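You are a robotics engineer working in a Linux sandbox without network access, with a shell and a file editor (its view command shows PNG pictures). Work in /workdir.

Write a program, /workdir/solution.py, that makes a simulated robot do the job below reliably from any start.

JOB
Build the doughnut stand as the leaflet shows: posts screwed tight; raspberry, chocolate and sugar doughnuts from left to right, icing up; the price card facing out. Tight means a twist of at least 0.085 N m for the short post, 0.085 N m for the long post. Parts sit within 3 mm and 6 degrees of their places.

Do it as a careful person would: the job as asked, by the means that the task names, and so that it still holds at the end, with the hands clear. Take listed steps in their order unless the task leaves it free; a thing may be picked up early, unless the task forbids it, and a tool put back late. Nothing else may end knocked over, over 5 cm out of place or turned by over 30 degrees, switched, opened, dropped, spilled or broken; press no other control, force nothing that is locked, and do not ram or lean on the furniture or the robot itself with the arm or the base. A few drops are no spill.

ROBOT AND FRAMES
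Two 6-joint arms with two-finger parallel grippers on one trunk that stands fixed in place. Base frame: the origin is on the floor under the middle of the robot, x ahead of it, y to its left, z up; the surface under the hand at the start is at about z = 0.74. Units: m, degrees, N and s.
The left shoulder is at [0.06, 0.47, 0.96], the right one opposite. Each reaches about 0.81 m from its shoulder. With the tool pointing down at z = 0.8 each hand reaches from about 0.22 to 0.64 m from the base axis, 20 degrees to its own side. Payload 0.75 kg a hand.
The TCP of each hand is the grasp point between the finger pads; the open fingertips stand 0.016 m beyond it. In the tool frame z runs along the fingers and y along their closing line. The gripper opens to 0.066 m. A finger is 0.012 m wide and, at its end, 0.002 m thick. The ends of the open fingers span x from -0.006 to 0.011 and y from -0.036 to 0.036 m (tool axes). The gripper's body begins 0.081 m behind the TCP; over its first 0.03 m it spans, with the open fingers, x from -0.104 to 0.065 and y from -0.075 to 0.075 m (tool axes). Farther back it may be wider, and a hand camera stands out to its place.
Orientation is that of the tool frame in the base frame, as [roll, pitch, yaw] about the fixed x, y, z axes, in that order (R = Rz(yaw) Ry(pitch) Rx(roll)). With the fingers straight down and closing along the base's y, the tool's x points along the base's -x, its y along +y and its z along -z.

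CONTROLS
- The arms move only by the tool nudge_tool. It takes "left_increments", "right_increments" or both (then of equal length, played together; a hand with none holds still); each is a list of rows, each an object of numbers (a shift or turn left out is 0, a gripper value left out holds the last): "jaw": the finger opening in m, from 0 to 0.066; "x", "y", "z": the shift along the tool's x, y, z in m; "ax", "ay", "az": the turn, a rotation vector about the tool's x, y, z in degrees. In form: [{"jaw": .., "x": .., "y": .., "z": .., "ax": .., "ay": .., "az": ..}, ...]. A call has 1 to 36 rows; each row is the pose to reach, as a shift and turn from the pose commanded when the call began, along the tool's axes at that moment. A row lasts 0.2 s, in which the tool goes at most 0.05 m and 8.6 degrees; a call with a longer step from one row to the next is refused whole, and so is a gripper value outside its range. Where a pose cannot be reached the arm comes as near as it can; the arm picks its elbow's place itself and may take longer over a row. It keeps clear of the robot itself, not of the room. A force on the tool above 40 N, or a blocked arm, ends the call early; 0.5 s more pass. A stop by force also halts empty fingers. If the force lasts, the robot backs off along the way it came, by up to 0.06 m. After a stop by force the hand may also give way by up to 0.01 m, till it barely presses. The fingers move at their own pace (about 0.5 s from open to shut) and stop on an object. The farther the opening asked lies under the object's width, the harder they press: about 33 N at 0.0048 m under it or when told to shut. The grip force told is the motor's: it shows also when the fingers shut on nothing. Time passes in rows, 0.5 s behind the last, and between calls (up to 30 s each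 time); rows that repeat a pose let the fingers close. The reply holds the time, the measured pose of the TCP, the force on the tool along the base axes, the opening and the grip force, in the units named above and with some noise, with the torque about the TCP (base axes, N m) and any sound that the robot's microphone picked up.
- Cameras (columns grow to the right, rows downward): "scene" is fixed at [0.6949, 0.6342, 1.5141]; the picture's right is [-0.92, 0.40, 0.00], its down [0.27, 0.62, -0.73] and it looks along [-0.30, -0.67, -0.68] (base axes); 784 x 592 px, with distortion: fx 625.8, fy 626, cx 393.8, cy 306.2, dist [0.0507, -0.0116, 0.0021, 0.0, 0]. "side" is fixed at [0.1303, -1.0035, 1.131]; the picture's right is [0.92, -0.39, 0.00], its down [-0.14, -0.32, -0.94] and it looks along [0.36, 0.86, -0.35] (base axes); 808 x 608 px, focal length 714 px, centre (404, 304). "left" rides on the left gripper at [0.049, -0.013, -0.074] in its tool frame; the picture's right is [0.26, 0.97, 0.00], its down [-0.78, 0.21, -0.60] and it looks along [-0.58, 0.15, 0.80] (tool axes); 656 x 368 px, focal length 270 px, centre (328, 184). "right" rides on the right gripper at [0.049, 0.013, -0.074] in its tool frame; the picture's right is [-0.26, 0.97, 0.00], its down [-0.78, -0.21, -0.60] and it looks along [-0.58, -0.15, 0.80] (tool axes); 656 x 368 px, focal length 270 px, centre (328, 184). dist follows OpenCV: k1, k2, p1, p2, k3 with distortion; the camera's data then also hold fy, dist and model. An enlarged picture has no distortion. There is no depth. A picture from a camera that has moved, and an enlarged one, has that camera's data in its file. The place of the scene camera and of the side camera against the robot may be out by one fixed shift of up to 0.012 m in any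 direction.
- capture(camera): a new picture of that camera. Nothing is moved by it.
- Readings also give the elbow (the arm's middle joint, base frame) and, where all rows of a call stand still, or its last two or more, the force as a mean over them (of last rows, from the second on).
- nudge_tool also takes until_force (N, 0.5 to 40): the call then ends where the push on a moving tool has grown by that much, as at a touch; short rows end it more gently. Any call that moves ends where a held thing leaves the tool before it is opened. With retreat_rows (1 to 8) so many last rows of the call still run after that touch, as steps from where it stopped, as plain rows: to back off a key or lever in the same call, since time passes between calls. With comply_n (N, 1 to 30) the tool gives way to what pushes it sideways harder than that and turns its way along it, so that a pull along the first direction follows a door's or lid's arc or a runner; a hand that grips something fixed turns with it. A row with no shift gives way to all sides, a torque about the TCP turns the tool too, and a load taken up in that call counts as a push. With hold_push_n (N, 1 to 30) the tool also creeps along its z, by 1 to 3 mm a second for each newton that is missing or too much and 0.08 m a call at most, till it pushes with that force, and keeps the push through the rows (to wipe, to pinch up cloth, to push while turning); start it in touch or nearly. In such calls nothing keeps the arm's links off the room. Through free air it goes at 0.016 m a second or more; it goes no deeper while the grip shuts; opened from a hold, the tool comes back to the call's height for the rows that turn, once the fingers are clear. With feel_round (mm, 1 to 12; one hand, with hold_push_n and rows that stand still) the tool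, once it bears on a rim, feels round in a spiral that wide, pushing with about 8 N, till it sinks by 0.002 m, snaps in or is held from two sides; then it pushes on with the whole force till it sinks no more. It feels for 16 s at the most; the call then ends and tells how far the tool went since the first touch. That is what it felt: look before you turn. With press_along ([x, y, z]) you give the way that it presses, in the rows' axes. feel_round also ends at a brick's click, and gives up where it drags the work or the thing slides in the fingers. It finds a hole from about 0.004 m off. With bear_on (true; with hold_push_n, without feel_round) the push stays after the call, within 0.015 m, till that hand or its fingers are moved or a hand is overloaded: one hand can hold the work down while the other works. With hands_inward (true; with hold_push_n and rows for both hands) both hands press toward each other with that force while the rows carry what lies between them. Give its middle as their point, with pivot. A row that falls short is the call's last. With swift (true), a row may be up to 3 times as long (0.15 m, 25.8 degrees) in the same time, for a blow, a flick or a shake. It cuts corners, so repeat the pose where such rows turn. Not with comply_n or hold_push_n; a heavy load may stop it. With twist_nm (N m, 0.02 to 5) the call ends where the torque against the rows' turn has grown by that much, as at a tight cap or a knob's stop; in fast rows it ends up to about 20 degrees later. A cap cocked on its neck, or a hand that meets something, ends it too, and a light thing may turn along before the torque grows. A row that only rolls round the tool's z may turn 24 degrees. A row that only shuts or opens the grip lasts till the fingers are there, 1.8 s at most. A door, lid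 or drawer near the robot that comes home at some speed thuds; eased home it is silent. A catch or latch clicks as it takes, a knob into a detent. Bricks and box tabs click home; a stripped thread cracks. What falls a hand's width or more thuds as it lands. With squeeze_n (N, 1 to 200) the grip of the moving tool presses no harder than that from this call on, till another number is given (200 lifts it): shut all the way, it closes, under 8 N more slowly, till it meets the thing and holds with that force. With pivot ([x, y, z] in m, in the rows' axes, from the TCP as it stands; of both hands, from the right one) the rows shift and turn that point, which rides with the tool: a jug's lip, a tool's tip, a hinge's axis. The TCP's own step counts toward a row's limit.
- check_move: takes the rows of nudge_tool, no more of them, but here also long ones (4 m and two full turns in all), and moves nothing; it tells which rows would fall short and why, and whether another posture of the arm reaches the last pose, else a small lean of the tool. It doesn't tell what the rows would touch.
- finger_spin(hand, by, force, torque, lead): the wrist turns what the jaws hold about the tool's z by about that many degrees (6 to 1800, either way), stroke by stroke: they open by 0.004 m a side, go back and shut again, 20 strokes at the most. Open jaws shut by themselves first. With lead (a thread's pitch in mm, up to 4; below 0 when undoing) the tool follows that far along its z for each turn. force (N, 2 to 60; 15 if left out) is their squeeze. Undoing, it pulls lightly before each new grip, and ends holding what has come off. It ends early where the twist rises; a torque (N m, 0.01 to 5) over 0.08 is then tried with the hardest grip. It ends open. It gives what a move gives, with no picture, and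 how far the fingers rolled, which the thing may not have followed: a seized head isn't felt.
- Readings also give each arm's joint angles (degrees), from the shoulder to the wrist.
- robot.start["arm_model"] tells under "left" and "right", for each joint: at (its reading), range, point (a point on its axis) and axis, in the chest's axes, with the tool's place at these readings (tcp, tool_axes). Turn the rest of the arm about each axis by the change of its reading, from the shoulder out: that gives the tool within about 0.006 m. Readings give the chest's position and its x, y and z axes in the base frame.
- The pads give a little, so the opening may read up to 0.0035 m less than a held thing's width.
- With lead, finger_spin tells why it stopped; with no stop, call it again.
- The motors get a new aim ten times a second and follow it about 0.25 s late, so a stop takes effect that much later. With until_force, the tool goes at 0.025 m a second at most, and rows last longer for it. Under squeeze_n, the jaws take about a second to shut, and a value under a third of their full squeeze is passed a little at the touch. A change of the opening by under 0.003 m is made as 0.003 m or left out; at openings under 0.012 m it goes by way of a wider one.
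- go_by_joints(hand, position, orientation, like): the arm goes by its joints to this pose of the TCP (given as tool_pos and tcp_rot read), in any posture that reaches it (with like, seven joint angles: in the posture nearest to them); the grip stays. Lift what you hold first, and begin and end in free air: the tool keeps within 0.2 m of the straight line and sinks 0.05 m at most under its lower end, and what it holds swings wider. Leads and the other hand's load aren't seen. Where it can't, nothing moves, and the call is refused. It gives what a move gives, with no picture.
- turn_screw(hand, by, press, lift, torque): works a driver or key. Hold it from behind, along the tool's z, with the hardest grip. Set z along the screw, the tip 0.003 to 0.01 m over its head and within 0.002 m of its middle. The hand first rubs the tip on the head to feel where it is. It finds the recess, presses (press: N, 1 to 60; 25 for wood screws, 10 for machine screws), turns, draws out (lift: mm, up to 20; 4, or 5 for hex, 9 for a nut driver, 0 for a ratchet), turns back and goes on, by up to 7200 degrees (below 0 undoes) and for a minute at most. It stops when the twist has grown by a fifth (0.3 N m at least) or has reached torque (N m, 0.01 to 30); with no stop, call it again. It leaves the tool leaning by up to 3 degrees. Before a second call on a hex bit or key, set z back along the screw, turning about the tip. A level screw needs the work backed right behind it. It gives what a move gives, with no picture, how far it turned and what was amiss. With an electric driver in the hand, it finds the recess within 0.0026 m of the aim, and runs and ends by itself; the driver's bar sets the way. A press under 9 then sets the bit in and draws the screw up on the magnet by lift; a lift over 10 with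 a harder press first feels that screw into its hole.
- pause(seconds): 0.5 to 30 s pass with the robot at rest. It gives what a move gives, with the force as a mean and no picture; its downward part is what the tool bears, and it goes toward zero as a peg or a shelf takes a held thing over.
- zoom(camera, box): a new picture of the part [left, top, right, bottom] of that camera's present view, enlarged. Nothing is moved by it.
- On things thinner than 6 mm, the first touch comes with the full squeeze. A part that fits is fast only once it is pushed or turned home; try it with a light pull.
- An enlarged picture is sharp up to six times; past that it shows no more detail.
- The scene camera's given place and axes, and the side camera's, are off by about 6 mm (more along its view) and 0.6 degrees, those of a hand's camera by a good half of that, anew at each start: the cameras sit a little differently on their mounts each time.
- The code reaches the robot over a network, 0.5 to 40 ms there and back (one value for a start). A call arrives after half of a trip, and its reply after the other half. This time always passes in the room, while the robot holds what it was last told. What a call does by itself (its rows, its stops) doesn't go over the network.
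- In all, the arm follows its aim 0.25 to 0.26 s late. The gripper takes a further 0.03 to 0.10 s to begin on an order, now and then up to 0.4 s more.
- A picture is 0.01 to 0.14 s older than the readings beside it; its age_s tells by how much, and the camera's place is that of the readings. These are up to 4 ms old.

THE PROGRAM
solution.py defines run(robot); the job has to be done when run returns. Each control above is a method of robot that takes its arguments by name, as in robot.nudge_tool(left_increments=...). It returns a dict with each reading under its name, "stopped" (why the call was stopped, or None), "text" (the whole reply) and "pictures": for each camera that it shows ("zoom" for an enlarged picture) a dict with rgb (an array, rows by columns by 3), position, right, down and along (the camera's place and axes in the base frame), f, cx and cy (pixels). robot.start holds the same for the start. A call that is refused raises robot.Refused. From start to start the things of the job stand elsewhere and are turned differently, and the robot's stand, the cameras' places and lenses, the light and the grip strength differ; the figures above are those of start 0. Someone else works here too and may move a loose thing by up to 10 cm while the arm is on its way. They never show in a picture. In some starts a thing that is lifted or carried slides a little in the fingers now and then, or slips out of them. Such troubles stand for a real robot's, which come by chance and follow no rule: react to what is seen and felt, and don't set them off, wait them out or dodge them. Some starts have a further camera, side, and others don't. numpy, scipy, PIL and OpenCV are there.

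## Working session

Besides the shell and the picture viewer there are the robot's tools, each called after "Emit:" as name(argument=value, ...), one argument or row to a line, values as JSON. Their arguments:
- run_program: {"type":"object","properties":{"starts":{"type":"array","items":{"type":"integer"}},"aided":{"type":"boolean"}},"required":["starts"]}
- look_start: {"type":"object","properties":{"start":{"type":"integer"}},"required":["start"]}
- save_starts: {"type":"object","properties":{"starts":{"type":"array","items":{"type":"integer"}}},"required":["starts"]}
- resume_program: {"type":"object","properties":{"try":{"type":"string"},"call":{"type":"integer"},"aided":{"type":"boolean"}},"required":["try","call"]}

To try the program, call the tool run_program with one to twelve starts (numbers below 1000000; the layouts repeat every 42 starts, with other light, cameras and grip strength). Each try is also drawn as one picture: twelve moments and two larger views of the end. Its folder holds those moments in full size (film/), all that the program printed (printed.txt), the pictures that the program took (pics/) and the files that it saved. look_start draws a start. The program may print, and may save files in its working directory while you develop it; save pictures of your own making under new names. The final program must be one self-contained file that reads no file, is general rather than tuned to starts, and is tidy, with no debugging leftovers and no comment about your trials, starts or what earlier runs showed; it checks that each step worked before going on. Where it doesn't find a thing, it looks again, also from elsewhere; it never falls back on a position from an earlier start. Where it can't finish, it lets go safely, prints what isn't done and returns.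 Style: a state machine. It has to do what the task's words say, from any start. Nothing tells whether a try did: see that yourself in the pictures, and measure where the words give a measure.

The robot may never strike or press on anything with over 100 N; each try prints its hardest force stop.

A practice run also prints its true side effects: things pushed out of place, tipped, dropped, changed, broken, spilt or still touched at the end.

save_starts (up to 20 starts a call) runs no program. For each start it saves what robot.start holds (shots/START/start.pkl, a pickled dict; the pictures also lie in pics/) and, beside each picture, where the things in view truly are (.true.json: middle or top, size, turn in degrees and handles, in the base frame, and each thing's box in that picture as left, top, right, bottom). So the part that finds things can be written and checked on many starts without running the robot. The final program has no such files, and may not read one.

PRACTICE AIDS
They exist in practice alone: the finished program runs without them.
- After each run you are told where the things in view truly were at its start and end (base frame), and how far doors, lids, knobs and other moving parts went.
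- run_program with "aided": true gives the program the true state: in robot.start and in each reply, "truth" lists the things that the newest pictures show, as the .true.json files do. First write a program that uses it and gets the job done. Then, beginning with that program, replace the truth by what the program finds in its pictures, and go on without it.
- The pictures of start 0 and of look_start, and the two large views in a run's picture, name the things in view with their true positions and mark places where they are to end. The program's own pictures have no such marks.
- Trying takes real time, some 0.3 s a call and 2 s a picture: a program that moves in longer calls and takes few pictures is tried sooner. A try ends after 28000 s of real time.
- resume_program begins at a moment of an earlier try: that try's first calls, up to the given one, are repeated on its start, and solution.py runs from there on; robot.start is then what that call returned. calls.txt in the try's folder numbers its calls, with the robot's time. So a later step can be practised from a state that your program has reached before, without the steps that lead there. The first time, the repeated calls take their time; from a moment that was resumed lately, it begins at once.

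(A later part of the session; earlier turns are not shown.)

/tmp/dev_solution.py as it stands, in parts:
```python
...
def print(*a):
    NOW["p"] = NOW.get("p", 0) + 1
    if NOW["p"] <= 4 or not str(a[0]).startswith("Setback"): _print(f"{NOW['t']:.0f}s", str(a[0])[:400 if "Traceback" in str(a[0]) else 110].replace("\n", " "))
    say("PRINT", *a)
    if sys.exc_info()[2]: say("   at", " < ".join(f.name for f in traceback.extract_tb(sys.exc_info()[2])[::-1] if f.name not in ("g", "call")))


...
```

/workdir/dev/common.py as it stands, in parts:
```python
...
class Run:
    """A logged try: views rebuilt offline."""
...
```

Emit:
resume_program(
  try="049_start49",
  call=1148,
  aided=true,
)

```text
start 49: the program ran to its end; ended at 1965 s after 117 calls; force stops 0; side effects: none; picture: runs/053_start49/film.png
truly, at the start (base frame, m): marble stand base middle [0.413, -0.001, 0.762], turned -18.0 degrees; price card middle [0.278, 0.232, 0.775], turned -96.0 degrees; slate disc middle [0.439, 0.501, 0.744], turned 42.0 degrees; mini raspberry doughnut middle [0.395, -0.313, 0.756], turned 98.0 degrees; mini raspberry doughnut middle [0.563, -0.288, 0.756], turned 165.0 degrees; mini raspberry doughnut middle [0.303, -0.44, 0.756], turned -37.0 degrees; slate disc middle [0.655, 0.409, 0.744], turned 114.0 degrees; mini chocolate doughnut middle [0.311, -0.325, 0.756], turned -61.0 degrees; mini chocolate doughnut middle [0.466, -0.216, 0.756], turned 6.0 degrees; mini chocolate doughnut middle [0.491, -0.384, 0.756], turned 73.0 degrees; mini chocolate doughnut middle [0.382, -0.228, 0.756], turned 140.0 degrees; slate disc middle [0.409, 0.163, 0.744], turned 16.0 degrees; mini sugar doughnut middle [0.407, -0.397, 0.756],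 turned -153.0 degrees; mini sugar doughnut middle [0.612, -0.422, 0.754], turned -62.0 degrees; mini sugar doughnut middle [0.479, -0.3, 0.756], turned -19.0 degrees; short post middle [0.48, 0.334, 0.79], turned -60.0 degrees
truly, at the end (base frame, m): marble stand base middle [0.378, 0.071, 0.762], turned 3.0 degrees; price card middle [0.38, 0.023, 0.791], turned 3.0 degrees; slate disc middle [0.378, 0.093, 0.772], turned -55.0 degrees; mini raspberry doughnut middle [0.292, 0.089, 0.808], turned 106.0 degrees; mini raspberry doughnut middle [0.294, 0.09, 0.787], turned -155.0 degrees; mini raspberry doughnut middle [0.292, 0.088, 0.829], turned 87.0 degrees; slate disc middle [0.463, 0.098, 0.772], turned -21.0 degrees; mini chocolate doughnut middle [0.378, 0.093, 0.808], turned -2.0 degrees; mini chocolate doughnut middle [0.378, 0.094, 0.829], turned 48.0 degrees; mini chocolate doughnut middle [0.377, 0.092, 0.85], turned 155.0 degrees; mini chocolate doughnut middle [0.377, 0.093, 0.787], turned -172.0 degrees; slate disc middle [0.292, 0.089, 0.772], turned -10.0 degrees; mini sugar doughnut middle [0.462, 0.096, 0.808], turned -171.0 degrees; mini sugar doughnut middle [0.462, 0.097, 0.829], turned 1.0 degrees; mini sugar doughnut middle [0.463, 0.097, 0.787], turned -46.0 degrees; short post middle [0.293, 0.089, 0.819], turned -117.0 degrees
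1965s The doughnut stand is built.
calls 117 t 1965.1 views 19 cpu 5 MB 157
```

```bash
cd /workdir; grep -v 'veins\|   fit\|   held \|== call\|picked\|find_base\|roll\|hauled\|outlines' runs/053_start49/trace.txt | cut -c1-220 | tail -60
```

```text
0s c2 v-1 pick left card [288. 228. 752.] tilt 0 az -92
1851s c15 v4 insert_card
1862s c21 v5    press -4.0 of 8.0 [-0.4 -0.9]
1878s c39 v7    press 1.7 of 5.5 [-0.7 -0.4]
1888s c48 v8    press 0.8 of 8.0 [ 1.1 -2.1]
1901s c63 v10    press 1.0 of 5.5 [ 0.5 -1.5]
1911s c71 v11    press -1.0 of 8.0 [ 0.1 -1.1]
1927s c90 v13    press 4.4 of 5.5 [-0.2  0.3]
1933s c97 v13    press 8.0 of 9.0 [1.5 0.2]
1936s c100 v13    play 1.2
1939s c104 v13    press 11.4 of 12.0 [1.4 0.2]
1948s c110 v15 card [-0.  -3.7 -2.5 -2.   2.2 -0.2]
1951s c112 v16    stack 0 3 raspberry [-0.2  0. ] true [-0.3 -0.8]
1956s c114 v17    stack 1 4 chocolate [ 0.5 -0.5] true [-0.4 -1. ]
1959s c116 v18    stack 2 3 sugar [ 0.1 -0.5] true [-0.4 -0.7]
1965s c117 v18 PRINT The doughnut stand is built.
```

```bash
cd /workdir; cat src/45_atlas.py
```

```text
# ---------------------------------------------------------------- the table seen from above
CELL = 0.004
MAP_X, MAP_Y = np.arange(0.12, 0.96, CELL), np.arange(-0.80, 0.80, CELL)
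MAP = np.stack(np.meshgrid(MAP_X, MAP_Y, indexing="ij"), -1)


class Atlas:
    """Views laid over one another on a map of the table, but for what they show of the hidden shapes."""

    def __init__(self, views, hidden=()):
        self.views, self.merits = views, [view.merit() * view.beside(hidden) for view in views]

    def merge(self, images, height):
        """The sum of an image for each view, as they fall on the map at this height."""
        total = np.zeros(MAP.shape[:2], np.float32)
        cells = np.array([[0, CELL, MAP_X[0]], [CELL, 0, MAP_Y[0]], [0, 0, height], [0, 0, 1]])
        for view, merit, image in zip(self.views, self.merits, images):
            lens = np.array([[view.focal, 0, view.centre[0]], [0, view.focal, view.centre[1]], [0, 0, 1]])
            total += cv2.warpPerspective(image * merit, lens @ inverse(view.pose)[:3] @ cells, total.shape[::-1],
                                         flags=cv2.INTER_LINEAR | cv2.WARP_INVERSE_MAP)
        return total

    def coverage(self, height):
        return self.merge([1.0] * len(self.views), height)

    def layer(self, rating, height):
        """The mean of one of the views' ratings, for things at this height."""
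        return self.merge((getattr(view, rating) for view in self.views), height) / (self.coverage(height) + 1e-3)

    def nearest(self, place, count):
        """The views that see this place best."""
        merits = [view.sample(merit, view.project(np.reshape(place, (1, 1, 3)))).sum()
                  for view, merit in zip(self.views, self.merits)]
        return [self.views[k] for k in np.argsort(merits)[::-1][:count]]

    def sees_past(self, point):
        """Whether views show the bare table, tray or marble behind this point."""
        pixels = [view.project(point[None])[None] for view in self.views]
        return sum(view.sample(view.plain * view.open, pixel)[0, 0] for view, pixel in zip(self.views, pixels)) > 0.8

    def post_at(self, foot):
        """The kind of post that stands with its foot here, if any does."""
        if not self.sees_past(foot + 0.068 * UP):
            return "short post" if self.sees_past(foot + 0.096 * UP) else "long post"
        return None


def kernel_grid(half):
    axis = np.arange(-round(half / CELL), round(half / CELL) + 1) * CELL
    return np.stack(np.meshgrid(axis, axis, indexing="ij"), -1)


def box_kernel(size, yaw, half=0.17, offset=(0.0, 0.0)):
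    local = kernel_grid(half) @ rot_z(yaw)[:2, :2] - offset
    return np.all(np.abs(local) <= np.asarray(size)[:2] / 2, axis=-1).astype(np.float32)


def border_kernel(size, yaw, half=0.17):
    return box_kernel(size[:2] + 0.05, yaw, half) - box_kernel(size[:2] + 0.016, yaw, half)


def ring_kernel(inner, outer):
    radius = np.linalg.norm(kernel_grid(outer + CELL), axis=-1)
    return np.float32(ramp(radius - inner, -CELL / 2, CELL / 2) * ramp(outer - radius, -CELL / 2, CELL / 2))


def correlate(layer, kernel):
    return cv2.filter2D(layer.astype(np.float32), -1, kernel / kernel.sum(), borderType=cv2.BORDER_CONSTANT)


def peak_of(score):
    index = np.unravel_index(score.argmax(), score.shape)
    return MAP[index], score[index]


def at_place(layer, places):
    cells = np.rint((np.asarray(places)[..., :2] - MAP[0, 0]) / CELL).astype(int)
    return layer[np.clip(cells[..., 0], 0, len(MAP_X) - 1), np.clip(cells[..., 1], 0, len(MAP_Y) - 1)]


def spot_slab(atlas):
    """Rough pose of the white slab with its brass slot, and a score of the match."""
    white = np.maximum(atlas.layer("white", MARBLE), atlas.layer("brass", MARBLE))
    ground, brass = atlas.layer("ground", MARBLE), atlas.layer("brass", MARBLE + BRASS[2])
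    best = (None, 0.0)
    for yaw in range(0, 180, 5):
        shape = (correlate(white - 2 * ground, box_kernel(SLAB, yaw))
                 + 0.5 * correlate(ground - white, border_kernel(SLAB, yaw)))
        for turn in (yaw, yaw - 180):
            slot = correlate(brass, box_kernel(BRASS[:2] + 0.016, turn, 0.09, SLOT[:2]))
            place, score = peak_of(shape * ramp(slot, 0.02, 0.15) + 0.3 * slot)
            if score > best[1]:
                best = (pose(np.r_[place, MARBLE], rot_z(turn)), score)
    return best


def spot_block(size, inside, outside, allowed):
    """Pose on the table of a block of this size, from layers that rate its top and its surroundings, and a score."""
    best = (None, 0.0)
    for yaw in range(-180, 0, 4):
        half = size[0] / 2 + 0.04
        score = correlate(inside, box_kernel(size, yaw, half)) * correlate(outside, border_kernel(size, yaw, half))
        place, score = peak_of(score * allowed)
        if score > best[1]:
            best = (pose(np.r_[place, TABLE], rot_z(yaw)), score)
    return best


def spot_standing_post(atlas, allowed):
    """The place where wood most likely stands tall, and a score of the match."""
    wood = np.min([atlas.layer("warm", TABLE + height) for height in (0.045, 0.06, 0.075)], axis=0)
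    return peak_of(correlate(wood, ring_kernel(-CELL, 0.005)) * allowed)


def spot_lying_post(atlas, length, floor, allowed):
    """The pose of a post of this length that lies on this floor, and a score of the match."""
    height = floor + POST_RADIUS
    size = np.array([length, 2 * POST_RADIUS])
    middle, score = spot_block(size, atlas.layer("warm", height), atlas.layer("plain", height), allowed)
    if middle is None:
        return None, 0.0
    brass = ndimage.maximum_filter(atlas.layer("brass", height), 5)
    ends = [pose(np.r_[middle[:2, 3], height], middle[:3, :3] @ rot_y(turn)) @ pose(-length / 2 * UP) for turn in (90, -90)]
    return max(ends, key=lambda end: at_place(brass, apply(end, FERRULE / 2 * UP))), score


def spot_leaflet(atlas):
    """The middle of the leaflet's foot, with x pointing behind it."""
    paper, table = 1 - atlas.layer("ground", TABLE), atlas.layer("table", TABLE)
    size, best = np.array([0.09, LEAFLET[0] - 0.01]), (None, -1.0)
    for yaw in range(-21, 22, 3):
        behind = correlate(paper, box_kernel(size, yaw, 0.26, (size[0] / 2, 0.0)))
        ahead = correlate(table, box_kernel((0.016, size[1]), yaw, 0.26, (-0.008, 0.0)))
        beside = sum(correlate(table, box_kernel((0.02, 0.02), yaw, 0.26, (0.01, side * (size[1] / 2 + 0.012))))
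                     for side in (-1, 1))
        place, score = peak_of(behind ** 2 * (ahead + 0.2 * beside) * (np.abs(MAP[..., 1]) < 0.4) * (MAP[..., 0] < 0.84))
        if score > best[1]:
            best = (pose(np.r_[place, TABLE], rot_z(yaw)), score)
    return best[0]


def largest_patch(layer):
    """The places of the largest connected part of a layer."""
    labels, count = ndimage.label(layer > 0.5)
    return MAP[labels == 1 + np.argmax(np.bincount(labels.ravel())[1:])] if count else MAP[:0, 0]


def spot_tray(atlas):
    places = largest_patch(atlas.layer("tray", TRAY))
    if len(places) < 200:
        raise Setback("the tray is not in sight")
    centre, size, yaw = cv2.minAreaRect(places.astype(np.float32))
    return prism(centre, (TABLE + TRAY) / 2, np.array(size) / 2 + CELL / 2, yaw=yaw)


def table_margins(atlas):
    """For each cell of the map, how far it lies inside the table's edges."""
    places = largest_patch(ndimage.grey_closing(atlas.layer("ground", TABLE), 3))
    cells = np.rint((places - MAP[0, 0]) / CELL).astype(np.int32)[:, ::-1]
    top = cv2.fillConvexPoly(np.zeros(MAP.shape[:2], np.uint8), cv2.convexHull(cells), 1)
    return CELL * (ndimage.distance_transform_edt(top) - ndimage.distance_transform_edt(1 - top))


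def spot_round_things(atlas, allowed, floor=TRAY - 0.002, backdrop="ground", least=0.5):
    """Discs and doughnuts on a floor of the given rating, as (kind, place, score)."""
    middle, low = floor + 0.015, floor + 0.006
    body, beside = ring_kernel(0.013, 0.025), ring_kernel(0.033, 0.041)
    bare = atlas.layer(backdrop, middle)
    colours = [correlate(atlas.layer(rating, middle + 0.004), body) for rating in ("light", "crimson", "warmth")]
    warm, white = (correlate(atlas.layer(rating, middle + 0.004), body) for rating in ("warm", "white"))
    apart = correlate(bare, beside)
    iced = ramp(warm + colours[1] + white * ramp(apart, 0.6, 0.75), 0.3, 0.5)     # overexposed sugar shows white
    rings = correlate(1 - bare, body) ** 2 * (0.3 + 0.7 * apart) * iced
    discs = (correlate(atlas.layer("dark", low), ring_kernel(0.005, 0.025))
             * (0.3 + 0.7 * correlate(atlas.layer(backdrop, low), beside)))
    score, found = np.maximum(rings, discs) * allowed * (atlas.coverage(middle) > 0.5), []
    while score.max() > least:
        place, peak = peak_of(score)
        kind = "disc" if at_place(discs - rings, place) > 0 else flavour_of(*(at_place(colour, place) for colour in colours))
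        found.append((kind, place, peak))
        score[flat_distance(MAP, place) < 0.045] = 0.0
    return found


def flavour_of(light, crimson, warmth):
    return "raspberry" if crimson > 0.12 else "sugar" if warmth < 0.4 else "chocolate" if light < 0.82 else OVERTURNED
```

```bash
cd /workdir; cat src/60_bench.py; cat dev/t52.py; ls dev | tr '\n' ' '
```

```text
# ---------------------------------------------------------------- what is known of the table
SURVEY_SPOTS = ((0.33, 0.55), (0.50, 0.58), (0.66, 0.52), (0.68, 0.28), (0.50, 0.32), (0.33, 0.28),
                (0.33, 0.02), (0.50, 0.04), (0.66, 0.02))
FLOORS = (TABLE + 0.002, TABLE + 0.014, MARBLE, MARBLE + 0.012)     # the heights at which a fallen part is sought
BLANKET = prism((0.5, 0.0), 0.875, (2.0, 2.0))              # covers all that stands on the table, but the leaflet
FAR_SIDE = prism((1.11, 0.0), 1.05, (0.5, 1.0), slope=0.3)  # covers the leaflet, wherever it stands


def box_on_table(frame, size):
    return prism(frame[:3, 3], TABLE + size[2], size[:2] / 2, yaw=heading(frame[:3, 0]))


def footprint_gap(places, obstacle):
    """The level distance from places to an obstacle's foot."""
    points = np.concatenate([places[..., :2], np.full(places.shape[:-1] + (1,), TABLE - 1.0)], -1)
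    return clearance(points[..., None, :], [np.r_[obstacle[:8], 0.0]])


class Bench:
    """The table with all that is on it, and how far the stand is built."""

    def __init__(self):
        self.stand, self.things = Stand(), []
        self.rack = self.holder = self.leaflet = self.tray = self.margins = None
        self.built = [[], [], []]                   # the kinds of the parts on each stud, from the bottom up
        self.turns = [0.0, 0.0, 0.0]                # how far each post has been turned
        self.twists = [0.0, 0.0, 0.0]               # the twist that each post was felt to withstand
        self.card_in_slot = self.inspected = False
        self.offsets = [0.0, 0.0, 0.0]              # how far each top doughnut lay off its post's middle at the end
        self.unchecked = None                       # the stud whose stack has changed since it was last seen

    def stack_top(self, stud):
        """The height at which the next doughnut comes to lie on this stud."""
        return MARBLE + DISC_HEIGHT + RING_HEIGHT * sum(kind in FLAVOURS for kind in self.built[stud])

    def fixtures(self):
        behind = apply(self.leaflet, (0.1, 0.0, 0.0))
        leaflet = prism(behind, TABLE + LEAFLET[1], (0.1, LEAFLET[0] / 2), yaw=heading(self.leaflet[:3, 0]),
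                        slope=LEAFLET_LEAN)
        return [leaflet, box_on_table(self.rack, RACK), box_on_table(self.holder, HOLDER + 0.008 * UP), self.tray]

    def stand_obstacles(self):
        yaw = heading(self.stand.pose[:3, 0])
        parts = [prism(self.stand.pose[:3, 3], MARBLE, SLAB[:2] / 2, yaw=yaw),
                 prism(self.stand.place(SLOT), MARBLE + (CARD[2] if self.card_in_slot else BRASS[2]),
                       BRASS[:2] / 2, yaw=yaw)]
        for stud, kinds in enumerate(self.built):
            place = self.stand.place(STUDS[stud])
            height = DISC_HEIGHT + POST_LENGTHS[POSTS[stud]] + 0.002 if len(kinds) > 1 else STUD_HEIGHT
            parts.append(prism(place, MARBLE + height, radius=POST_RADIUS if len(kinds) > 1 else 0.003))
            if kinds:
                parts.append(prism(place, self.stack_top(stud), radius=RING_RADIUS))
        return parts

    def obstacles(self, but=(), under=None):
        """All that stands on the table, but the given things and what lies under the given place."""
        if self.holder is None:
            return TRUNK + [BLANKET, FAR_SIDE]
        parts = TRUNK + self.fixtures() + self.stand_obstacles()
        parts += [thing.obstacle() for thing in self.things if thing not in but]
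        return [part for part in parts if under is None or part[2] > under[2] + 0.002 or footprint_gap(under, part) > -0.002]

    def floor_at(self, place):
        """The height of what a round part rests on here; half way at the tray's edge."""
        if footprint_gap(np.asarray(place), self.stand_obstacles()[0]) < 0:
            return MARBLE
        return TABLE + (TRAY - TABLE) * ramp(footprint_gap(np.asarray(place), self.tray), 0.024, -0.004)

    def lies_flat(self, thing):
        """Whether a round part lies level on the bare table or tray, clear of all that it could lean on."""
        gaps = [footprint_gap(thing.place, part) for part in self.obstacles(but=[thing]) if part is not self.tray]
        return (thing.pose[2, 2] > 0.998 and thing.place[2] < TRAY + 0.002 and min(gaps) > 0.024
                and not -0.008 < footprint_gap(thing.place, self.tray) < 0.028)

    def wanted(self, kind):
        """How many of a kind the stand still lacks; any doughnut that is not in sight may lie overturned."""
        if kind == OVERTURNED:
            return sum(map(self.missing, FLAVOURS))
        return PART_COUNTS[kind] - sum(kinds.count(kind) for kinds in self.built)

    def loose(self, kind):
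        """The surest sightings of a kind, no more of them than are still wanted."""
        return [thing for thing in self.things if thing.kind == kind][:self.wanted(kind)]

    def missing(self, kind):
        return self.wanted(kind) - len(self.loose(kind))

    def parts(self):
        return [thing for kind in KINDS for thing in self.loose(kind)]

    def strays(self):
        """The parts that lie awry or icing down, or on top of something."""
        return [thing for thing in self.parts() if thing.kind != "card"
                and (thing.kind == OVERTURNED or not thing.is_upright or thing.place[2] > TRAY + 0.01)]

    def adopt(self, thing):
        """Takes note of a part that has been found; False if it is known already or none of its kind is missing."""
        known = self.parts()
        if not self.missing(thing.kind) or any(np.linalg.norm(other.middle - thing.middle) < 0.012 for other in known):
            return False
        self.things = [thing] + [other for other in self.things
                                 if other in known or flat_distance(other.place, thing.place) > 0.04]
        return True

    def open_floor(self):
        """The cells of the map where a loose part can be."""
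        behind = apply(inverse(self.leaflet), np.dstack([MAP, np.zeros(MAP.shape[:2])]))[..., 0]
        return (self.margins > 0) & (behind < 0.2)

    def read(self, atlas):
        """Finds the fixtures anew, with the card and the round parts that lie on the table."""
        if self.tray is None:
            self.leaflet, self.margins = spot_leaflet(atlas), table_margins(atlas)
        self.tray = spot_tray(atlas)
        allowed = self.open_floor() & (footprint_gap(MAP, self.stand_obstacles()[0]) > 0.01)
        self.read_rack(atlas, allowed)
        allowed &= footprint_gap(MAP, box_on_table(self.rack, RACK)) > 0.012
        sightings = spot_round_things(atlas, allowed)
        self.read_holder(atlas, allowed, sightings)
        self.things = [Thing(kind, pose(np.r_[place, self.floor_at(place)])) for kind, place, _ in sightings
                       if footprint_gap(place, box_on_table(self.holder, HOLDER)) > 0.012]
        if not self.card_in_slot:
            self.things.append(Thing("card", self.holder @ pose((0.0, 0.0, HOLDER_FLOOR))))

    def read_posts(self, atlas):
        """Sees which posts stand in the rack, and which stand loose on their studs."""
        feet = [self.rack @ pose((x, 0.0, RACK_FLOOR)) for x in RACK_HOLES]
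        self.things += [Thing(kind, foot) for foot in feet for kind in [atlas.post_at(foot[:3, 3])] if kind]
        for stud, kinds in enumerate(self.built):
            if kinds and not self.twists[stud]:
                stands = atlas.post_at(self.stand.place(STUDS[stud] + THREAD_START * UP)) is not None
                kinds[1:], self.turns[stud] = [POSTS[stud]] * stands, self.turns[stud] * stands

    def seek(self, kind, views):
        """The likeliest sightings of a part that has fallen or has been put aside."""
        tall = self.stand_obstacles()[1:] + [thing.obstacle() for thing in self.things if thing.kind in POSTS]
        known = tall + self.fixtures()[1:3]
        atlas = Atlas(views, [prism_points(part, self.floor_at(part[:2]), 0.003) for part in known])
        allowed = self.open_floor()
        allowed &= np.min([footprint_gap(MAP, part) for part in known + self.fixtures()[:1]], axis=0) > 0.003
        allowed &= np.min([flat_distance(MAP, shoulder) for shoulder in SHOULDERS.values()], axis=0) < 0.76
        for thing in self.parts():
            allowed &= flat_distance(MAP, thing.place) > (0.035 if kind in POSTS else 0.025)
        if kind in POSTS:
            place, score = spot_standing_post(atlas, allowed)
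            foot = np.r_[place, self.floor_at(place)]
            sightings = [(pose(foot), score * (atlas.post_at(foot) == kind))]
            sightings += [spot_lying_post(atlas, POST_LENGTHS[kind], floor, allowed) for floor in FLOORS]
        else:
            sightings = [(pose(np.r_[place, floor]), score) for floor in FLOORS
                         for seen, place, score in spot_round_things(atlas, allowed, floor, "plain", 0.3)
                         if (seen == "disc") == (kind == "disc")]
        return [Thing(kind, frame) for frame, score in sorted(sightings, key=lambda sighting: -sighting[1])[:3] if score > 0.3]

    def read_rack(self, atlas, allowed):
        guess, score = spot_block(RACK, *(atlas.layer(rating, TABLE + RACK[2]) for rating in ("warm", "ground")), allowed)
        if score < 0.55:
            raise Setback("the rack of posts is not in sight")
        self.rack = fit_shape(atlas.nearest(guess[:3, 3], 6), RACK_SHAPE, guess, (0.01, 0.01, 0.0002, 0.01, 0.01, 4),
                              rate_rack, (0.012, 0.005, 0.003))[0]

    def read_holder(self, atlas, allowed, sightings):
        likely = allowed * (1.0 if self.holder is None else flat_distance(MAP, self.holder[:3, 3]) < 0.13)
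        for _, place, score in sightings:
            likely = likely * (1 - 0.5 * ramp(score, 0.8, 0.9) * (flat_distance(MAP, place) < 0.04))
        warm, ground = (atlas.layer(rating, TABLE + HOLDER[2]) for rating in ("warm", "ground"))
        holder, score = spot_block(HOLDER, np.maximum(warm, 0.8 * (1 - ground)), ground, likely)
        if score > 0.55:
            self.holder = holder
        elif self.holder is None:
            raise Setback("the card's holder is not in sight")


from common import *
from bench_of import *
lib(globals())
def why(arm,tools,opening,obstacles):
    J=[arm.joints_for(t) for t in tools]
    if any(q is None for q in J):return 'reach'+''.join('x' if q is None else '.' for q in J)
    sp=np.minimum(J-JOINT_LOW-(0,0,6,0,0,0),JOINT_HIGH-J);P=hand_points(opening)
    c=[[clearance(apply(t,P),[o]) for o in obstacles] for t in tools];c=np.array(c);i=np.unravel_index(c.argmin(),c.shape)
    return f"spare {sp.min():.0f}(j{sp.min(0).argmin()}) room {c.min()*1e3:.0f} (t{i[0]} o{i[1]})"
def snap(r,call):return [n for n in r.notes if n['what']=='snap' and n['call']<=call][-1]
if __name__=='__main__':
    r=Run('036_start27',globals());arms,b=bench_of(r,globals(),snap(r,259));t=b.loose('disc')[0];print(t.place,b.leaflet[:3,3],b.rack[:3,3])
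    ob=b.obstacles(but=[t],under=t.place)
    for tilt in(38,45,50,55,60):
        for az in(-50,-40,-30,-20,-10,0,10):
            g=t.grip_pose(tool_rotation(az,tilt));print(tilt,az,why(arms[0],[g@pose((0,0,-k)) for k in(0,.02,APPROACH)]+[shifted(g,.04*UP)],.066,ob),end=' | ')
        print()
    r=Run('036_start24',globals());s=snap(r,860);arms,b=bench_of(r,globals(),s);held=s['held'];print(to_twist(held))
    for x in(0,-.085,.085):
        tg=b.stand.pose@pose(SLOT+(x,0,0));tool=tg@inverse(held);print(x,why(arms[0],[tool,shifted(tool,.02*UP),shifted(tool,.05*UP),shifted(tool,.033*UP),tool@pose((0,0,-.04))],.015,b.obstacles(under=tg[:3,3])),arms[0].backward(tool))
    r=Run('036_start17',globals());r2=Run('036_start29',globals())
    sheet([r.rgb(48),r.rgb(49),r2.rgb(166),r2.rgb(167),r2.rgb(168)],'a.png',3,520)
a.py an1.py an2.py an3.py an4.py an5.py an6.py an7.py bench_of.py benches.pkl benches2.pkl build.py common.py e.py e1.py e2.py e3.py ed.py hook.py judge.py kin.py l1.py mont.py none.py ov.py r535.py ref0.pkl reg1.pkl resume.py rolls.sh show.py stack_rows.npy t1.py t10.py t100.py t101.py t102.py t103.py t104.py t105.py t106.py t107.py t108.py t109.py t11.py t110.py t12.py t13.py t14.py t15.py t16.py t17.py t18.py t2.py t20.py t21.py t22.py t23.py t24.py t25.py t26.py t27.py t28.py t29.py t3.py t30.py t31.py t32.py t33.py t34.py t35.py t36.py t37.py t38.py t39.py t4.py t40.py t41.py t42.py t43.py t44.py t45.py t46.py t47.py t48.py t49.py t5.py t50.py t51.py t52.py t53.py t54.py t55.py t56.py t57.py t58.py t59.py t6.py t60.py t61.py t62.py t63.py t64.py t65.py t66.py t67.py t68.py t69.py t7.py t70.py t71.py t72.py t73.py t74.py t75.py t76.py t77.py t78.py t8.py t9.py t90.py t91.py t92.py t93.py t94.py t95.py t96.py t97.py t98.py t99.py tile.py truth.pkl vis0.py x0.py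 x1.py x2.py x3.py x4.py x5.py x6.py x7.py x_base.py x_drop.py x_flip.py x_probe.py x_ring.py x_tq.py x_tq2.py xrel.py xtq.py 
```

```bash
cd /workdir; cat src/40_view.py; cat dev/common.py
```

```text
# ---------------------------------------------------------------- pictures
TABLE_TINT = np.array([-0.16, -0.08])   # log(red / green) and log(blue / green) of the table in white light


def picture_pose(picture):
    u, _, v = np.linalg.svd(np.array([picture["right"], picture["down"], picture["along"]], float).T)
    return pose(picture["position"], u @ v)


def ramp(values, zero, one):
    return np.clip((values - zero) / (one - zero), 0.0, 1.0)


class View:
    """A picture of a hand's camera, with that camera's pose and colour ratings for each pixel."""

    def __init__(self, picture, arm):
        self.rgb = np.asarray(picture["rgb"])
        self.focal = picture["f"]
        self.centre = np.array([picture["cx"], picture["cy"]]) - 0.5
        self.arm, self.q, self.opening = arm, arm.q.copy(), arm.opening
        self.smooth = cv2.GaussianBlur(self.rgb.astype(np.float32), (0, 0), 0.8)
        self.open = self.beside_fingers()
        self.red, self.blue, self.light = self.balance()

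    @property
    def pose(self):
        return self.arm.tool_at(self.q) @ self.arm.mount()

    def project(self, points, camera=None):
        local = apply(inverse(self.pose if camera is None else camera), points)
        return local[..., :2] / np.maximum(local[..., 2:], 1e-3) * self.focal + self.centre

    def sample(self, image, pixels):
        pixels = np.clip(pixels, -1e4, 1e4).astype(np.float32)
        return cv2.remap(image, pixels[..., 0], pixels[..., 1], cv2.INTER_LINEAR)

    def merit(self):
        """How well each pixel shows the table: near, steep and unhidden counts most."""
        rows, columns = np.indices(self.open.shape, np.float32)
        across, down = (columns - self.centre[0]) / self.focal, (rows - self.centre[1]) / self.focal
        x, y, z, height = self.pose[2]
        steep = np.maximum(-(x * across + y * down + z) / np.sqrt(across ** 2 + down ** 2 + 1), 0.01)
        return (self.open * ramp(steep, 0.35, 0.9) / ((height - TABLE) / steep + 0.1) ** 2).astype(np.float32)

    def beside(self, shapes, camera=None):
        """The pixels that none of these convex shapes covers."""
        mask = np.ones(self.rgb.shape[:2], np.uint8)
        for shape in shapes:
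            cv2.fillConvexPoly(mask, cv2.convexHull(np.clip(self.project(shape, camera), -2e4, 2e4).astype(np.int32)), 0)
        return mask

    def beside_fingers(self):
        mask = self.beside([finger_section(near, side, self.opening) + finger_section(far, side, self.opening)
                            for side in (-1, 1) for near, far in zip(FINGER, FINGER[1:])], self.arm.mount())
        margin = int(self.focal * (0.015 if self.arm.errors.any() else 0.06))
        return cv2.erode(mask, np.ones((2 * margin + 1,) * 2, np.uint8)).astype(np.float32)

    def balance(self):
        """The pixels' red and blue tint and their lightness, without the colour cast that the table shows.

        What is overexposed stays white.
        """
        logs = np.log(self.smooth + 4.0)
        tint = np.stack([logs[..., 0] - logs[..., 1], logs[..., 2] - logs[..., 1]], -1)
        greenish = ((tint.sum(-1) < -0.13) & (np.abs(tint[..., 0] - tint[..., 1] + 0.05) < 0.33) & (tint[..., 0] < 0.04)
                    & (self.smooth[..., 1] > 60) & (self.open > 0))
        known = self.arm.table_tint
        if greenish.mean() > (0.25 if known is not None else 0.02):
            known = np.r_[np.median(tint[greenish], axis=0), np.median(self.smooth[..., 1][greenish])]
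        elif known is None:
            known = np.r_[TABLE_TINT, 130.0]
        self.arm.table_tint = known
        cast = np.insert(known[:2] - TABLE_TINT, 1, 0.0).astype(np.float32)
        red, green, blue = np.moveaxis(np.minimum(logs - cast, np.log(np.float32(259)) - cast.max()), -1, 0)
        return red - green, blue - green, self.smooth[..., 1] / np.float32(known[2])

    # ---- ratings from 0 to 1 for each pixel
    @property
    def warmth(self):
        return self.red - self.blue

    @property
    def table(self):
        warmth = self.warmth
        return (ramp(self.red + self.blue, -0.09, -0.15) * ramp(warmth, 0.14, 0.08) * ramp(warmth, -0.38, -0.30)
                * ramp(self.light, 0.25, 0.35))

    @property
    def tray(self):
        return ramp(self.warmth, -0.33, -0.43) * ramp(self.light, 0.15, 0.25)

    @property
    def ground(self):
        return np.maximum(self.table, self.tray)

    @property
    def white(self):
        return (ramp(np.abs(self.red + self.blue), 0.14, 0.09) * ramp(np.abs(self.warmth), 0.2, 0.13)
                * ramp(self.light, 0.6, 0.8))

    @property
    def plain(self):
        return np.maximum(self.ground, self.white)

    @property
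    def warm(self):
        return ramp(self.warmth, 0.10, 0.18) * ramp(self.red, -0.04, 0.01)

    @property
    def brass(self):
        return ramp(self.blue, -0.65, -0.85) * ramp(self.red + 0.4 * self.blue, 0.05, -0.05)

    @property
    def dark(self):
        return ramp(self.light, 0.72, 0.55) * (1 - self.ground) * ramp(self.warmth, 0.25, 0.15)

    @property
    def crimson(self):
        return (ramp(self.red, 0.2, 0.4) * ramp(self.blue + 0.15 * self.red, -0.12, 0.0)
                * ramp(self.red + np.log(self.light + 0.01), -0.3, 0.0))


def outline(view, camera, shape, count):
    """Points on the outline of a convex shape, their pixels and the outward normals there."""
    pixels = view.project(shape, camera)
    hull = cv2.convexHull(pixels.astype(np.float32), returnPoints=False)[:, 0]
    after = np.roll(hull, -1)
    edges = pixels[after] - pixels[hull]
    lengths = np.linalg.norm(edges, axis=1) + 1e-9
    ends = np.cumsum(lengths)
    stations = (np.arange(count) + 0.5) / count * ends[-1]
    index = np.searchsorted(ends, stations)
    part = (1 - (ends[index] - stations) / lengths[index])[:, None]
    points = shape[hull[index]] * (1 - part) + shape[after[index]] * part
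    normals = edges[index][:, ::-1] * (1, -1) / lengths[index, None]
    placed = view.project(points, camera)
    outward = np.sign(np.sum(normals * (placed - pixels[hull].mean(0)), axis=1))
    return points, placed, normals * outward[:, None]


def find_edges(view, pixels, normals, reach, inside, outside):
    """Seeks along each normal the step from inside to outside; gives its pixel and whether it is there."""
    band = int(np.clip(view.focal / 45, 6, 14))
    steps = np.arange(-reach - band - 2, reach + band + 2.1, 0.5)
    lines = pixels[:, None] + steps[None, :, None] * normals[:, None]
    within = ndimage.uniform_filter1d(view.sample(inside, lines), band, axis=1)
    without = ndimage.uniform_filter1d(view.sample(outside, lines), band, axis=1)
    shift = band // 2 + 2
    score = np.roll(within, shift, axis=1) * np.roll(without, -shift, axis=1)
    slope = np.linalg.norm(np.gradient(view.sample(view.smooth, lines), axis=1), axis=2)
    slope *= view.sample(view.open, lines) > 0.99
    rating = ramp(score, 0.3, 0.7) * slope * (np.abs(steps) <= reach) * (1 - 0.3 * np.abs(steps) / reach)
    best = np.clip(rating.argmax(1), 1, len(steps) - 2)
    each = np.arange(len(pixels))
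    before, peak, after = (slope[each, best + k] for k in (-1, 0, 1))
    fine = np.clip(0.5 * (before - after) / np.minimum(before - 2 * peak + after, -1e-3), -1, 1)
    return pixels + (steps[best] + 0.5 * fine)[:, None] * normals, rating[each, best] > 1.0


def fit_shape(views, shape, guess, spread, rate, reaches, frame=None, count=120, keep=None, unhidden=lambda view: view.open):
    """Fits a convex shape's pose to its outlines in the views.

    spread: how far the pose may leave the guess, along and about its own axes (m, degrees).
    rate: gives a view's ratings of the inside and the outside. reaches: search widths (m), wide to narrow.
    frame: gives a view's camera pose in the frame of the fit; the base frame if left out.
    keep, unhidden: tell which points of the shape, and which pixels of a view, are to be used.
    Returns the pose and the share of the outline in view that agrees with it.
    """
    spread, state, support = np.asarray(spread, float), np.zeros(6), 0.0
    sights = [(view, view.pose if frame is None else frame(view), unhidden(view), rate(view)) for view in views]
    for reach in reaches:
        placed, found, in_view = guess @ from_twist(state * spread), [], 0
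        for view, camera, usable, (inside, outside) in sights:
            points, pixels, normals = outline(view, inverse(placed) @ camera, shape, count)
            pixel_size = np.linalg.norm(apply(placed, points.mean(0)) - camera[:3, 3]) / view.focal
            hits, good = find_edges(view, pixels, normals, np.clip(reach / pixel_size, 2, 150), inside, outside)
            wanted = view.sample(usable, pixels[None])[0] > 0.99
            if keep is not None:
                wanted &= keep(points)
            good &= wanted
            in_view += wanted.sum()
            found.append((view, camera, points[good], hits[good], normals[good] * pixel_size))
        if sum(len(entry[2]) for entry in found) < 10:
            return guess, 0.0
        noise = max(reach / 6, 0.0003)

        def misses(x):
            moved = guess @ from_twist(x * spread)
            return np.concatenate([np.sum((view.project(apply(moved, points), camera) - hits) * scale, axis=1)
                                   for view, camera, points, hits, scale in found])

        def residuals(x):
            scaled = misses(x) / noise
            return np.r_[np.sign(scaled) * np.sqrt(np.log1p(scaled ** 2)), x]

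        state = least_squares(residuals, state, method="lm", diff_step=None, max_nfev=120).x
        support = np.sum(np.abs(misses(state)) < max(reach / 2, 0.0008)) / max(in_view, count / 3)
    return guess @ from_twist(state * spread), support


import glob,pickle,sys,json,os
import numpy as np
np.set_printoptions(precision=2,suppress=True,linewidth=200)
def source(parts=None):
    return ''.join(open(f).read() for f in sorted(glob.glob('/workdir/src/*.py')) if parts is None or int(os.path.basename(f)[:2])<=parts)
def lib(g,parts=None):
    src=source(parts);open('/tmp/sol_lib.py','w').write(src);exec(compile(src,'/tmp/sol_lib.py','exec'),g)
class Stub:
    class Refused(Exception):pass
    def __init__(s,n):s.start=pickle.load(open(f'/workdir/shots/{n}/start.pkl','rb'))
TRUTH=pickle.load(open('/workdir/dev/truth.pkl','rb'))

import cv2
class Run:
    """A logged try: views rebuilt offline."""
    def __init__(s,path,g,own_errors=True):
        s.path=path if '/' in path else f'/workdir/runs/{path}' if os.path.isdir(f'/workdir/runs/{path}') else sorted(glob.glob(f'/workdir/runs/{path}*'))[-1]
        s.log=pickle.load(open(s.path+'/log.pkl','rb'));s.n=int(s.path.split('start')[-1]);s.g=g
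        s.robot=Stub(s.n if os.path.isdir(f"/workdir/shots/{s.n}") else s.n%42)
        s.entries=[e for e in s.log if e['kind']=='view'];s.notes=[e for e in s.log if e['kind']=='note'];s.calls=[e for e in s.log if e['kind']=='call']
        s.arms={h:g['Arm'](s.robot,h) for h in('left','right')}
        for h,a in s.arms.items():
            es=[e for e in s.entries if e['hand']==h]
            if es:a.errors=es[-1]['errors'].copy()
    def rgb(s,i):return cv2.imdecode(np.frombuffer(s.entries[i]['png'],np.uint8),1)[...,::-1].copy()
    def view(s,i,then=False):
        e=s.entries[i];a=s.arms[e['hand']] if e['hand'] else None
        if a:
            a.q=e['q'];a.opening=e['opening'];a.table_tint=e['tint']
            if then:a.errors=e['errors'].copy()
        v=s.g['View'](dict(e['meta'],rgb=s.rgb(i)),a);v.index=i;return v
    def tagged(s,tag):return [e['index'] for e in s.entries if e['tag']==tag]
def sheet(ims,out,cols=3,w=520,labels=None):
    res=[]
    for k,im in enumerate(ims):
        im=np.asarray(im)
        if im.ndim==2:im=np.dstack([np.clip(im*255 if im.dtype!=np.uint8 else im,0,255).astype(np.uint8)]*3)
        im=cv2.resize(im[...,::-1].copy(),(w,int(im.shape[0]*w/im.shape[1])),interpolation=cv2.INTER_AREA if im.shape[1]>w else cv2.INTER_CUBIC)
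        cv2.putText(im,str(labels[k] if labels else k),(4,14),0,0.5,(0,255,255),1);res.append(im)
    rows=[]
    for i in range(0,len(res),cols):
        r=res[i:i+cols];h=max(x.shape[0] for x in r)
        rows.append(np.hstack([np.pad(x,((0,h-x.shape[0]),(0,0),(0,0))) for x in r]+[np.zeros((h,w,3),np.uint8)]*(cols-len(r))))
    cv2.imwrite('/workdir/out/'+out,np.vstack(rows))
```

```bash
cd /workdir/dev; cat bench_of.py; grep -n "survey\|snap" ../runs/049_start42/trace.txt | cut -c1-250 | head; cat > t111.py <<'E'
from t52 import *
r=Run('049_start42',globals())
print([(e['index'],e['tag'],e['hand']) for e in r.entries[:60]])
print([(n['what'],n['call']) for n in r.notes[:30]])
E
python3 t111.py
```

```text
def bench_of(r,g,snap):
    arms=[r.arms['left'],r.arms['right']]
    for a,s in zip(arms,snap['arms']):a.errors=s['errors']
    b=g['Bench']();d=dict(snap['bench']);b.stand.pose=d.pop('pose');d.pop('veins');b.things=[g['Thing'](k,p) for k,p in d.pop('things')]
    for t,e in zip(b.things,d.pop('extra',[])):vars(t).update(e)
    [d.pop(k,0) for k in('racked','card_in_holder')];vars(b).update(d);return arms,b
1:0s c0 v-1 survey
96:496s c306 v82 survey
188:1121s c727 v142 survey
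[(0, 'survey', 'left'), (1, 'survey', 'left'), (2, 'survey', 'left'), (3, 'survey', 'left'), (4, 'survey', 'left'), (5, 'survey', 'left'), (6, 'survey', 'left'), (7, 'survey', 'left'), (8, 'survey', 'left'), (9, 'calibrate', 'left'), (10, 'calibrate', 'left'), (11, 'calibrate', 'left'), (12, 'calibrate', 'left'), (13, 'calibrate', 'left'), (14, 'calibrate', 'left'), (15, 'calibrate', 'left'), (16, 'calibrate', 'left'), (17, 'survey', 'right'), (18, 'survey', 'right'), (19, 'survey', 'right'), (20, 'survey', 'right'), (21, 'survey', 'right'), (22, 'survey', 'right'), (23, 'survey', 'right'), (24, 'survey', 'right'), (25, 'survey', 'right'), (26, 'calibrate', 'right'), (27, 'calibrate', 'right'), (28, 'calibrate', 'right'), (29, 'calibrate', 'right'), (30, 'calibrate', 'right'), (31, 'calibrate', 'right'), (32, 'calibrate', 'right'), (33, 'calibrate', 'right'), (34, 'survey', 'left'), (35, 'survey', 'left'), (36, 'survey', 'left'), (37, 'study', 'right'), (38, 'study', 'right'), (39, 'study', 'right'), (40, 'study', 'right'), (41, 'study', 'right'), (42, 'study', 'right'), (43, 'search', 'right'), (44, 'search', 'right'), (45, 'search', 'right'), (46, 'study', 'right'), (47, 'study', 'right'), (48, 'study', 'right'), (49, 'study', 'right'), (50, 'study', 'right'), (51, 'study', 'right'), (52, 'study', 'right'), (53, 'study', 'right'), (54, 'study', 'right'), (55, 'ferry', 'right'), (56, 'pick', 'right'), (57, 'pick', 'right'), (58, 'pick', 'right'), (59, 'drag', 'right')]Traceback (most recent call last):
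  File "/workdir/dev/t111.py", line 4, in <module>
    print([(n['what'],n['call']) for n in r.notes[:30]])
                      ~^^^^^^^^
KeyError: 'call'
```

```bash
cd /workdir; cat src/80_machine.py
```

```text
# ---------------------------------------------------------------- the state machine
class State(Enum):
    SURVEY = auto()
    TIDY = auto()
    PLACE_BASE = auto()
    DISCS = auto()
    POSTS = auto()
    DOUGHNUTS = auto()
    CENTRE = auto()
    CARD = auto()
    INSPECT = auto()
    RECOVER = auto()
    DONE = auto()


MOST_STEPS, MOST_SETBACKS = 200, 10
RING_TOLERANCES = (0.0017, 0.0017, 0.0019, 0.0022, np.inf)     # for one attempt after the other
SURVEY_SHIFTS = ((0.0, 0.0), (0.04, 0.05), (-0.04, -0.05), (0.04, -0.05), (-0.04, 0.05))


class Job:
    """Each state does one step of the leaflet and gives the state that follows."""

    def __init__(self, robot):
        self.robot, self.fitter = robot, Fitter(robot)
        self.bench, self.stand = self.fitter.bench, self.fitter.stand
        self.surveys = 0
        self.due = None     # the part that was last taken in order to be fitted
        self.states = {State.SURVEY: self.survey, State.TIDY: self.tidy, State.PLACE_BASE: self.place_base,
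                       State.DISCS: self.discs, State.POSTS: self.posts, State.DOUGHNUTS: self.doughnuts,
                       State.CENTRE: self.centre, State.CARD: self.card, State.INSPECT: self.inspect,
                       State.RECOVER: self.recover}

    def work(self):
        state, setbacks = State.SURVEY, 0
        for _ in range(MOST_STEPS):
            try:
                state = self.states[state]()
            except (Setback, self.robot.Refused) as setback:
                print(f"Setback in {state.name}: {setback}")
                state, setbacks = State.RECOVER, setbacks + 1
            if state is State.DONE or setbacks > MOST_SETBACKS:
                break
        self.finish()

    def next_step(self):
        built = self.bench.built
        if self.fitter.thing is None and any(not thing.setbacks for thing in self.bench.strays()):
            return State.TIDY
        if not any(built) and out_of_reach(planar(self.stand.pose[:3, 3]), planar(self.stand.pose[:3, 0]), self.bench) > 0:
            return State.PLACE_BASE
        if not all(built):
            return State.DISCS
        if not all(self.bench.twists):
            return State.POSTS
        if self.bench.unchecked is not None and self.fitter.thing is None:
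            return State.CENTRE
        if any(self.bench.wanted(flavour) > 0 for flavour in FLAVOURS):
            return State.DOUGHNUTS
        return State.INSPECT if self.bench.card_in_slot else State.CARD

    def fetch(self, kind, local, hover):
        """Works towards having a part in the hand that can fit it; tells whether that is now so."""
        fitter, bench = self.fitter, self.bench
        if fitter.thing is not None:
            return True
        things, target = bench.loose(kind), self.stand.pose @ pose(local)
        if not things:
            raise Setback(f"no {kind} is in sight")

        def fitting(caution):
            return cheapest((cost, (arm, thing, rotation)) for arm in fitter.arms for thing in things
                            for cost, rotation in [plan_fitting(arm, bench, thing, target, hover, caution)])

        (cost, choice), receiver, ferry = fitting(1.0), nearest_arm(fitter.arms, target[:3, 3]), None
        if choice is None:
            ferry = plan_detour(fitter.arms, bench, things, receiver)
            if ferry is None and (choice := fitting(0.3)[1]) is None:
                raise Setback(f"no {kind} can be brought to the stand")
        elif (things[0].is_round and not choice[1].moves
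              and cost > best_fitting(receiver, bench, things[0], target, hover) + 4.0):
            ferry = cheapest((cost, (thing, *plan)) for thing in things if not thing.moves
                             for cost, plan in [plan_ferry(fitter.arms, bench, thing, receiver)] if plan)[1]
        if ferry is None:
            self.due = choice[1]
            return fitter.pick(*choice)
        fitter.ferry(*ferry)
        return False

    def survey(self):
        self.surveys += 1
        self.fitter.survey(SURVEY_SHIFTS[(self.surveys - 1) % len(SURVEY_SHIFTS)])
        return self.next_step()

    def tidy(self):
        """Sets a part that has fallen back on the table, the right way up; one that no hand can take is left for later."""
        fitter, thing = self.fitter, next(thing for thing in self.bench.strays() if not thing.setbacks)
        grip = cheapest((cost, (arm, thing, rotation)) for arm in fitter.arms if thing.kind == OVERTURNED
                        for cost, rotation in [plan_pick(arm, self.bench, thing, *fitting_tilts(thing))])[1]
        if grip is not None:
            if fitter.pick(*grip):
                fitter.tip_over()
                return State.SURVEY
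        elif ferry := plan_detour(fitter.arms, self.bench, [thing], nearest_arm(fitter.arms, self.stand.pose[:3, 3])):
            fitter.ferry(*ferry)
        else:
            thing.setbacks += 1
        return self.next_step()

    def place_base(self):
        arm, grip, shift, in_the_way, lane = plan_drag(self.fitter.arms, self.bench)
        if not in_the_way:
            self.fitter.drag(arm, grip, shift)
            return self.next_step()
        thing = in_the_way[0]
        plan = plan_ferry(self.fitter.arms, self.bench, thing, nearest_arm(self.fitter.arms, lane[-1]), lane)[1]
        if plan is None:
            raise Setback(f"the {thing.kind} cannot be taken out of the base's way")
        self.fitter.ferry(thing, *plan)
        return self.next_step()

    def discs(self):
        stud = self.bench.built.index([])
        if self.fetch("disc", STUDS[stud], STUD_HEIGHT + 0.02):
            self.fitter.fit_disc(stud)
        return self.next_step()

    def posts(self):
        stud = next(stud for stud in (1, 0, 2) if not self.bench.twists[stud])
        if len(self.bench.built[stud]) > 1:
            self.fitter.tighten(stud)
        elif self.fetch(POSTS[stud], STUDS[stud] + THREAD_START * UP, 0.024):
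            self.fitter.stand_post(stud)
        return self.next_step()

    def doughnuts(self):
        stud = next(stud for stud in range(3) if self.bench.wanted(FLAVOURS[stud]) > 0)
        local, over = self.fitter.ring_seat(stud)
        if self.fetch(FLAVOURS[stud], local, over + 0.015):
            self.bench.unchecked = stud
            self.fitter.thread_ring(stud)
        return self.next_step()

    def centre(self):
        """Looks at the doughnut that went on last, and shifts it till it lies round its post's middle."""
        fitter, stud = self.fitter, self.bench.unchecked
        for tolerance in RING_TOLERANCES:
            ring = fitter.read_stack(stud)
            if ring is None or ring.kind == FLAVOURS[stud] and flat_distance(ring.place, STUDS[stud]) <= tolerance:
                break
            middle = STUDS[stud] + ring.place[2] * UP
            base = fitter.retake_ring(stud, ring)
            if ring.kind != FLAVOURS[stud]:
                raise Setback(f"a wrong doughnut has got on to the {FLAVOURS[stud]} post")
            if base is None:
                break
            fitter.lay_ring(stud, apply(base, middle))
        self.bench.unchecked = None
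        return self.next_step()

    def card(self):
        if self.fetch("card", SLOT, CARD_HOVER):
            self.fitter.insert_card()
        return self.next_step()

    def inspect(self):
        """Checks that the card sits home and that each stack is still whole and true."""
        fitter, bench = self.fitter, self.bench
        fitter.find_base(self.stand.pose)
        card = fitter.see_card()
        bench.card_in_slot = card is not None and card.place[2] < MARBLE + 0.003 and lean(card.pose[:3, 2]) < 6.0
        if card is None:
            raise Setback("the card does not show in its slot")
        if not bench.card_in_slot:
            bench.things.append(card)
            return self.next_step()
        for stud in range(3):
            ring = fitter.read_stack(stud)
            if bench.unchecked is not None:
                return State.SURVEY
            before, bench.offsets[stud] = bench.offsets[stud], flat_distance(ring.place, STUDS[stud])
            if before <= 0.0024 < bench.offsets[stud]:
                bench.unchecked = stud
                return State.CENTRE
        bench.inspected = True
        return State.DONE

    def recover(self):
        fitter, arm = self.fitter, self.fitter.arm
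        arm.take_reading(self.robot.pause(seconds=1.0))
        if fitter.thing is not None and fitter.is_gripping(fitter.thing):
            fitter.back_off(UP, 0.12)
            fitter.thing.setbacks += 1
            if fitter.thing.setbacks % 2:
                fitter.find_base(self.stand.pose)
            if fitter.thing is not self.due or fitter.thing.setbacks % 2 == 0 and fitter.thing.kind != "card":
                fitter.put_aside()
            return self.next_step()
        fitter.note_mishap()
        fitter.hold(None, None)
        arm.grip(max(arm.jaw, arm.opening + 0.012 if arm.opening < 0.05 else WIDE_OPEN))
        fitter.back_off(-arm.tool[:3, 2], 0.04)
        return State.SURVEY

    def finish(self):
        """Sets down what is still held, takes the hands away, and tells what is not done."""
        fitter = self.fitter
        for step in (fitter.free_hand, *(lambda arm=arm: fitter.park(arm) for arm in fitter.arms)):
            try:
                step()
            except (Setback, self.robot.Refused) as setback:
                print(f"Setback at the end: {setback}")
        print("\n".join(f"Not done: {fault}." for fault in self.faults()) or "The doughnut stand is built.")

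    def faults(self):
        bench = self.bench
        for stud, flavour in enumerate(FLAVOURS):
            if not bench.built[stud]:
                yield f"the {flavour} place has no disc"
            if not bench.twists[stud]:
                yield f"the {flavour} place has no tight post"
            elif bench.twists[stud] < TIGHT:
                yield f"the post of the {flavour} place was felt to hold only {bench.twists[stud]} N m"
            if bench.wanted(flavour) > 0:
                yield f"{bench.wanted(flavour)} {flavour} doughnuts are not on their post"
            if bench.offsets[stud] > 0.003:
                yield f"the top {flavour} doughnut lies off its post's middle"
        if not bench.card_in_slot:
            yield "the price card is not in its slot"
        if not bench.inspected:
            yield "the last inspection"


def run(robot):
    Job(robot).work()
```

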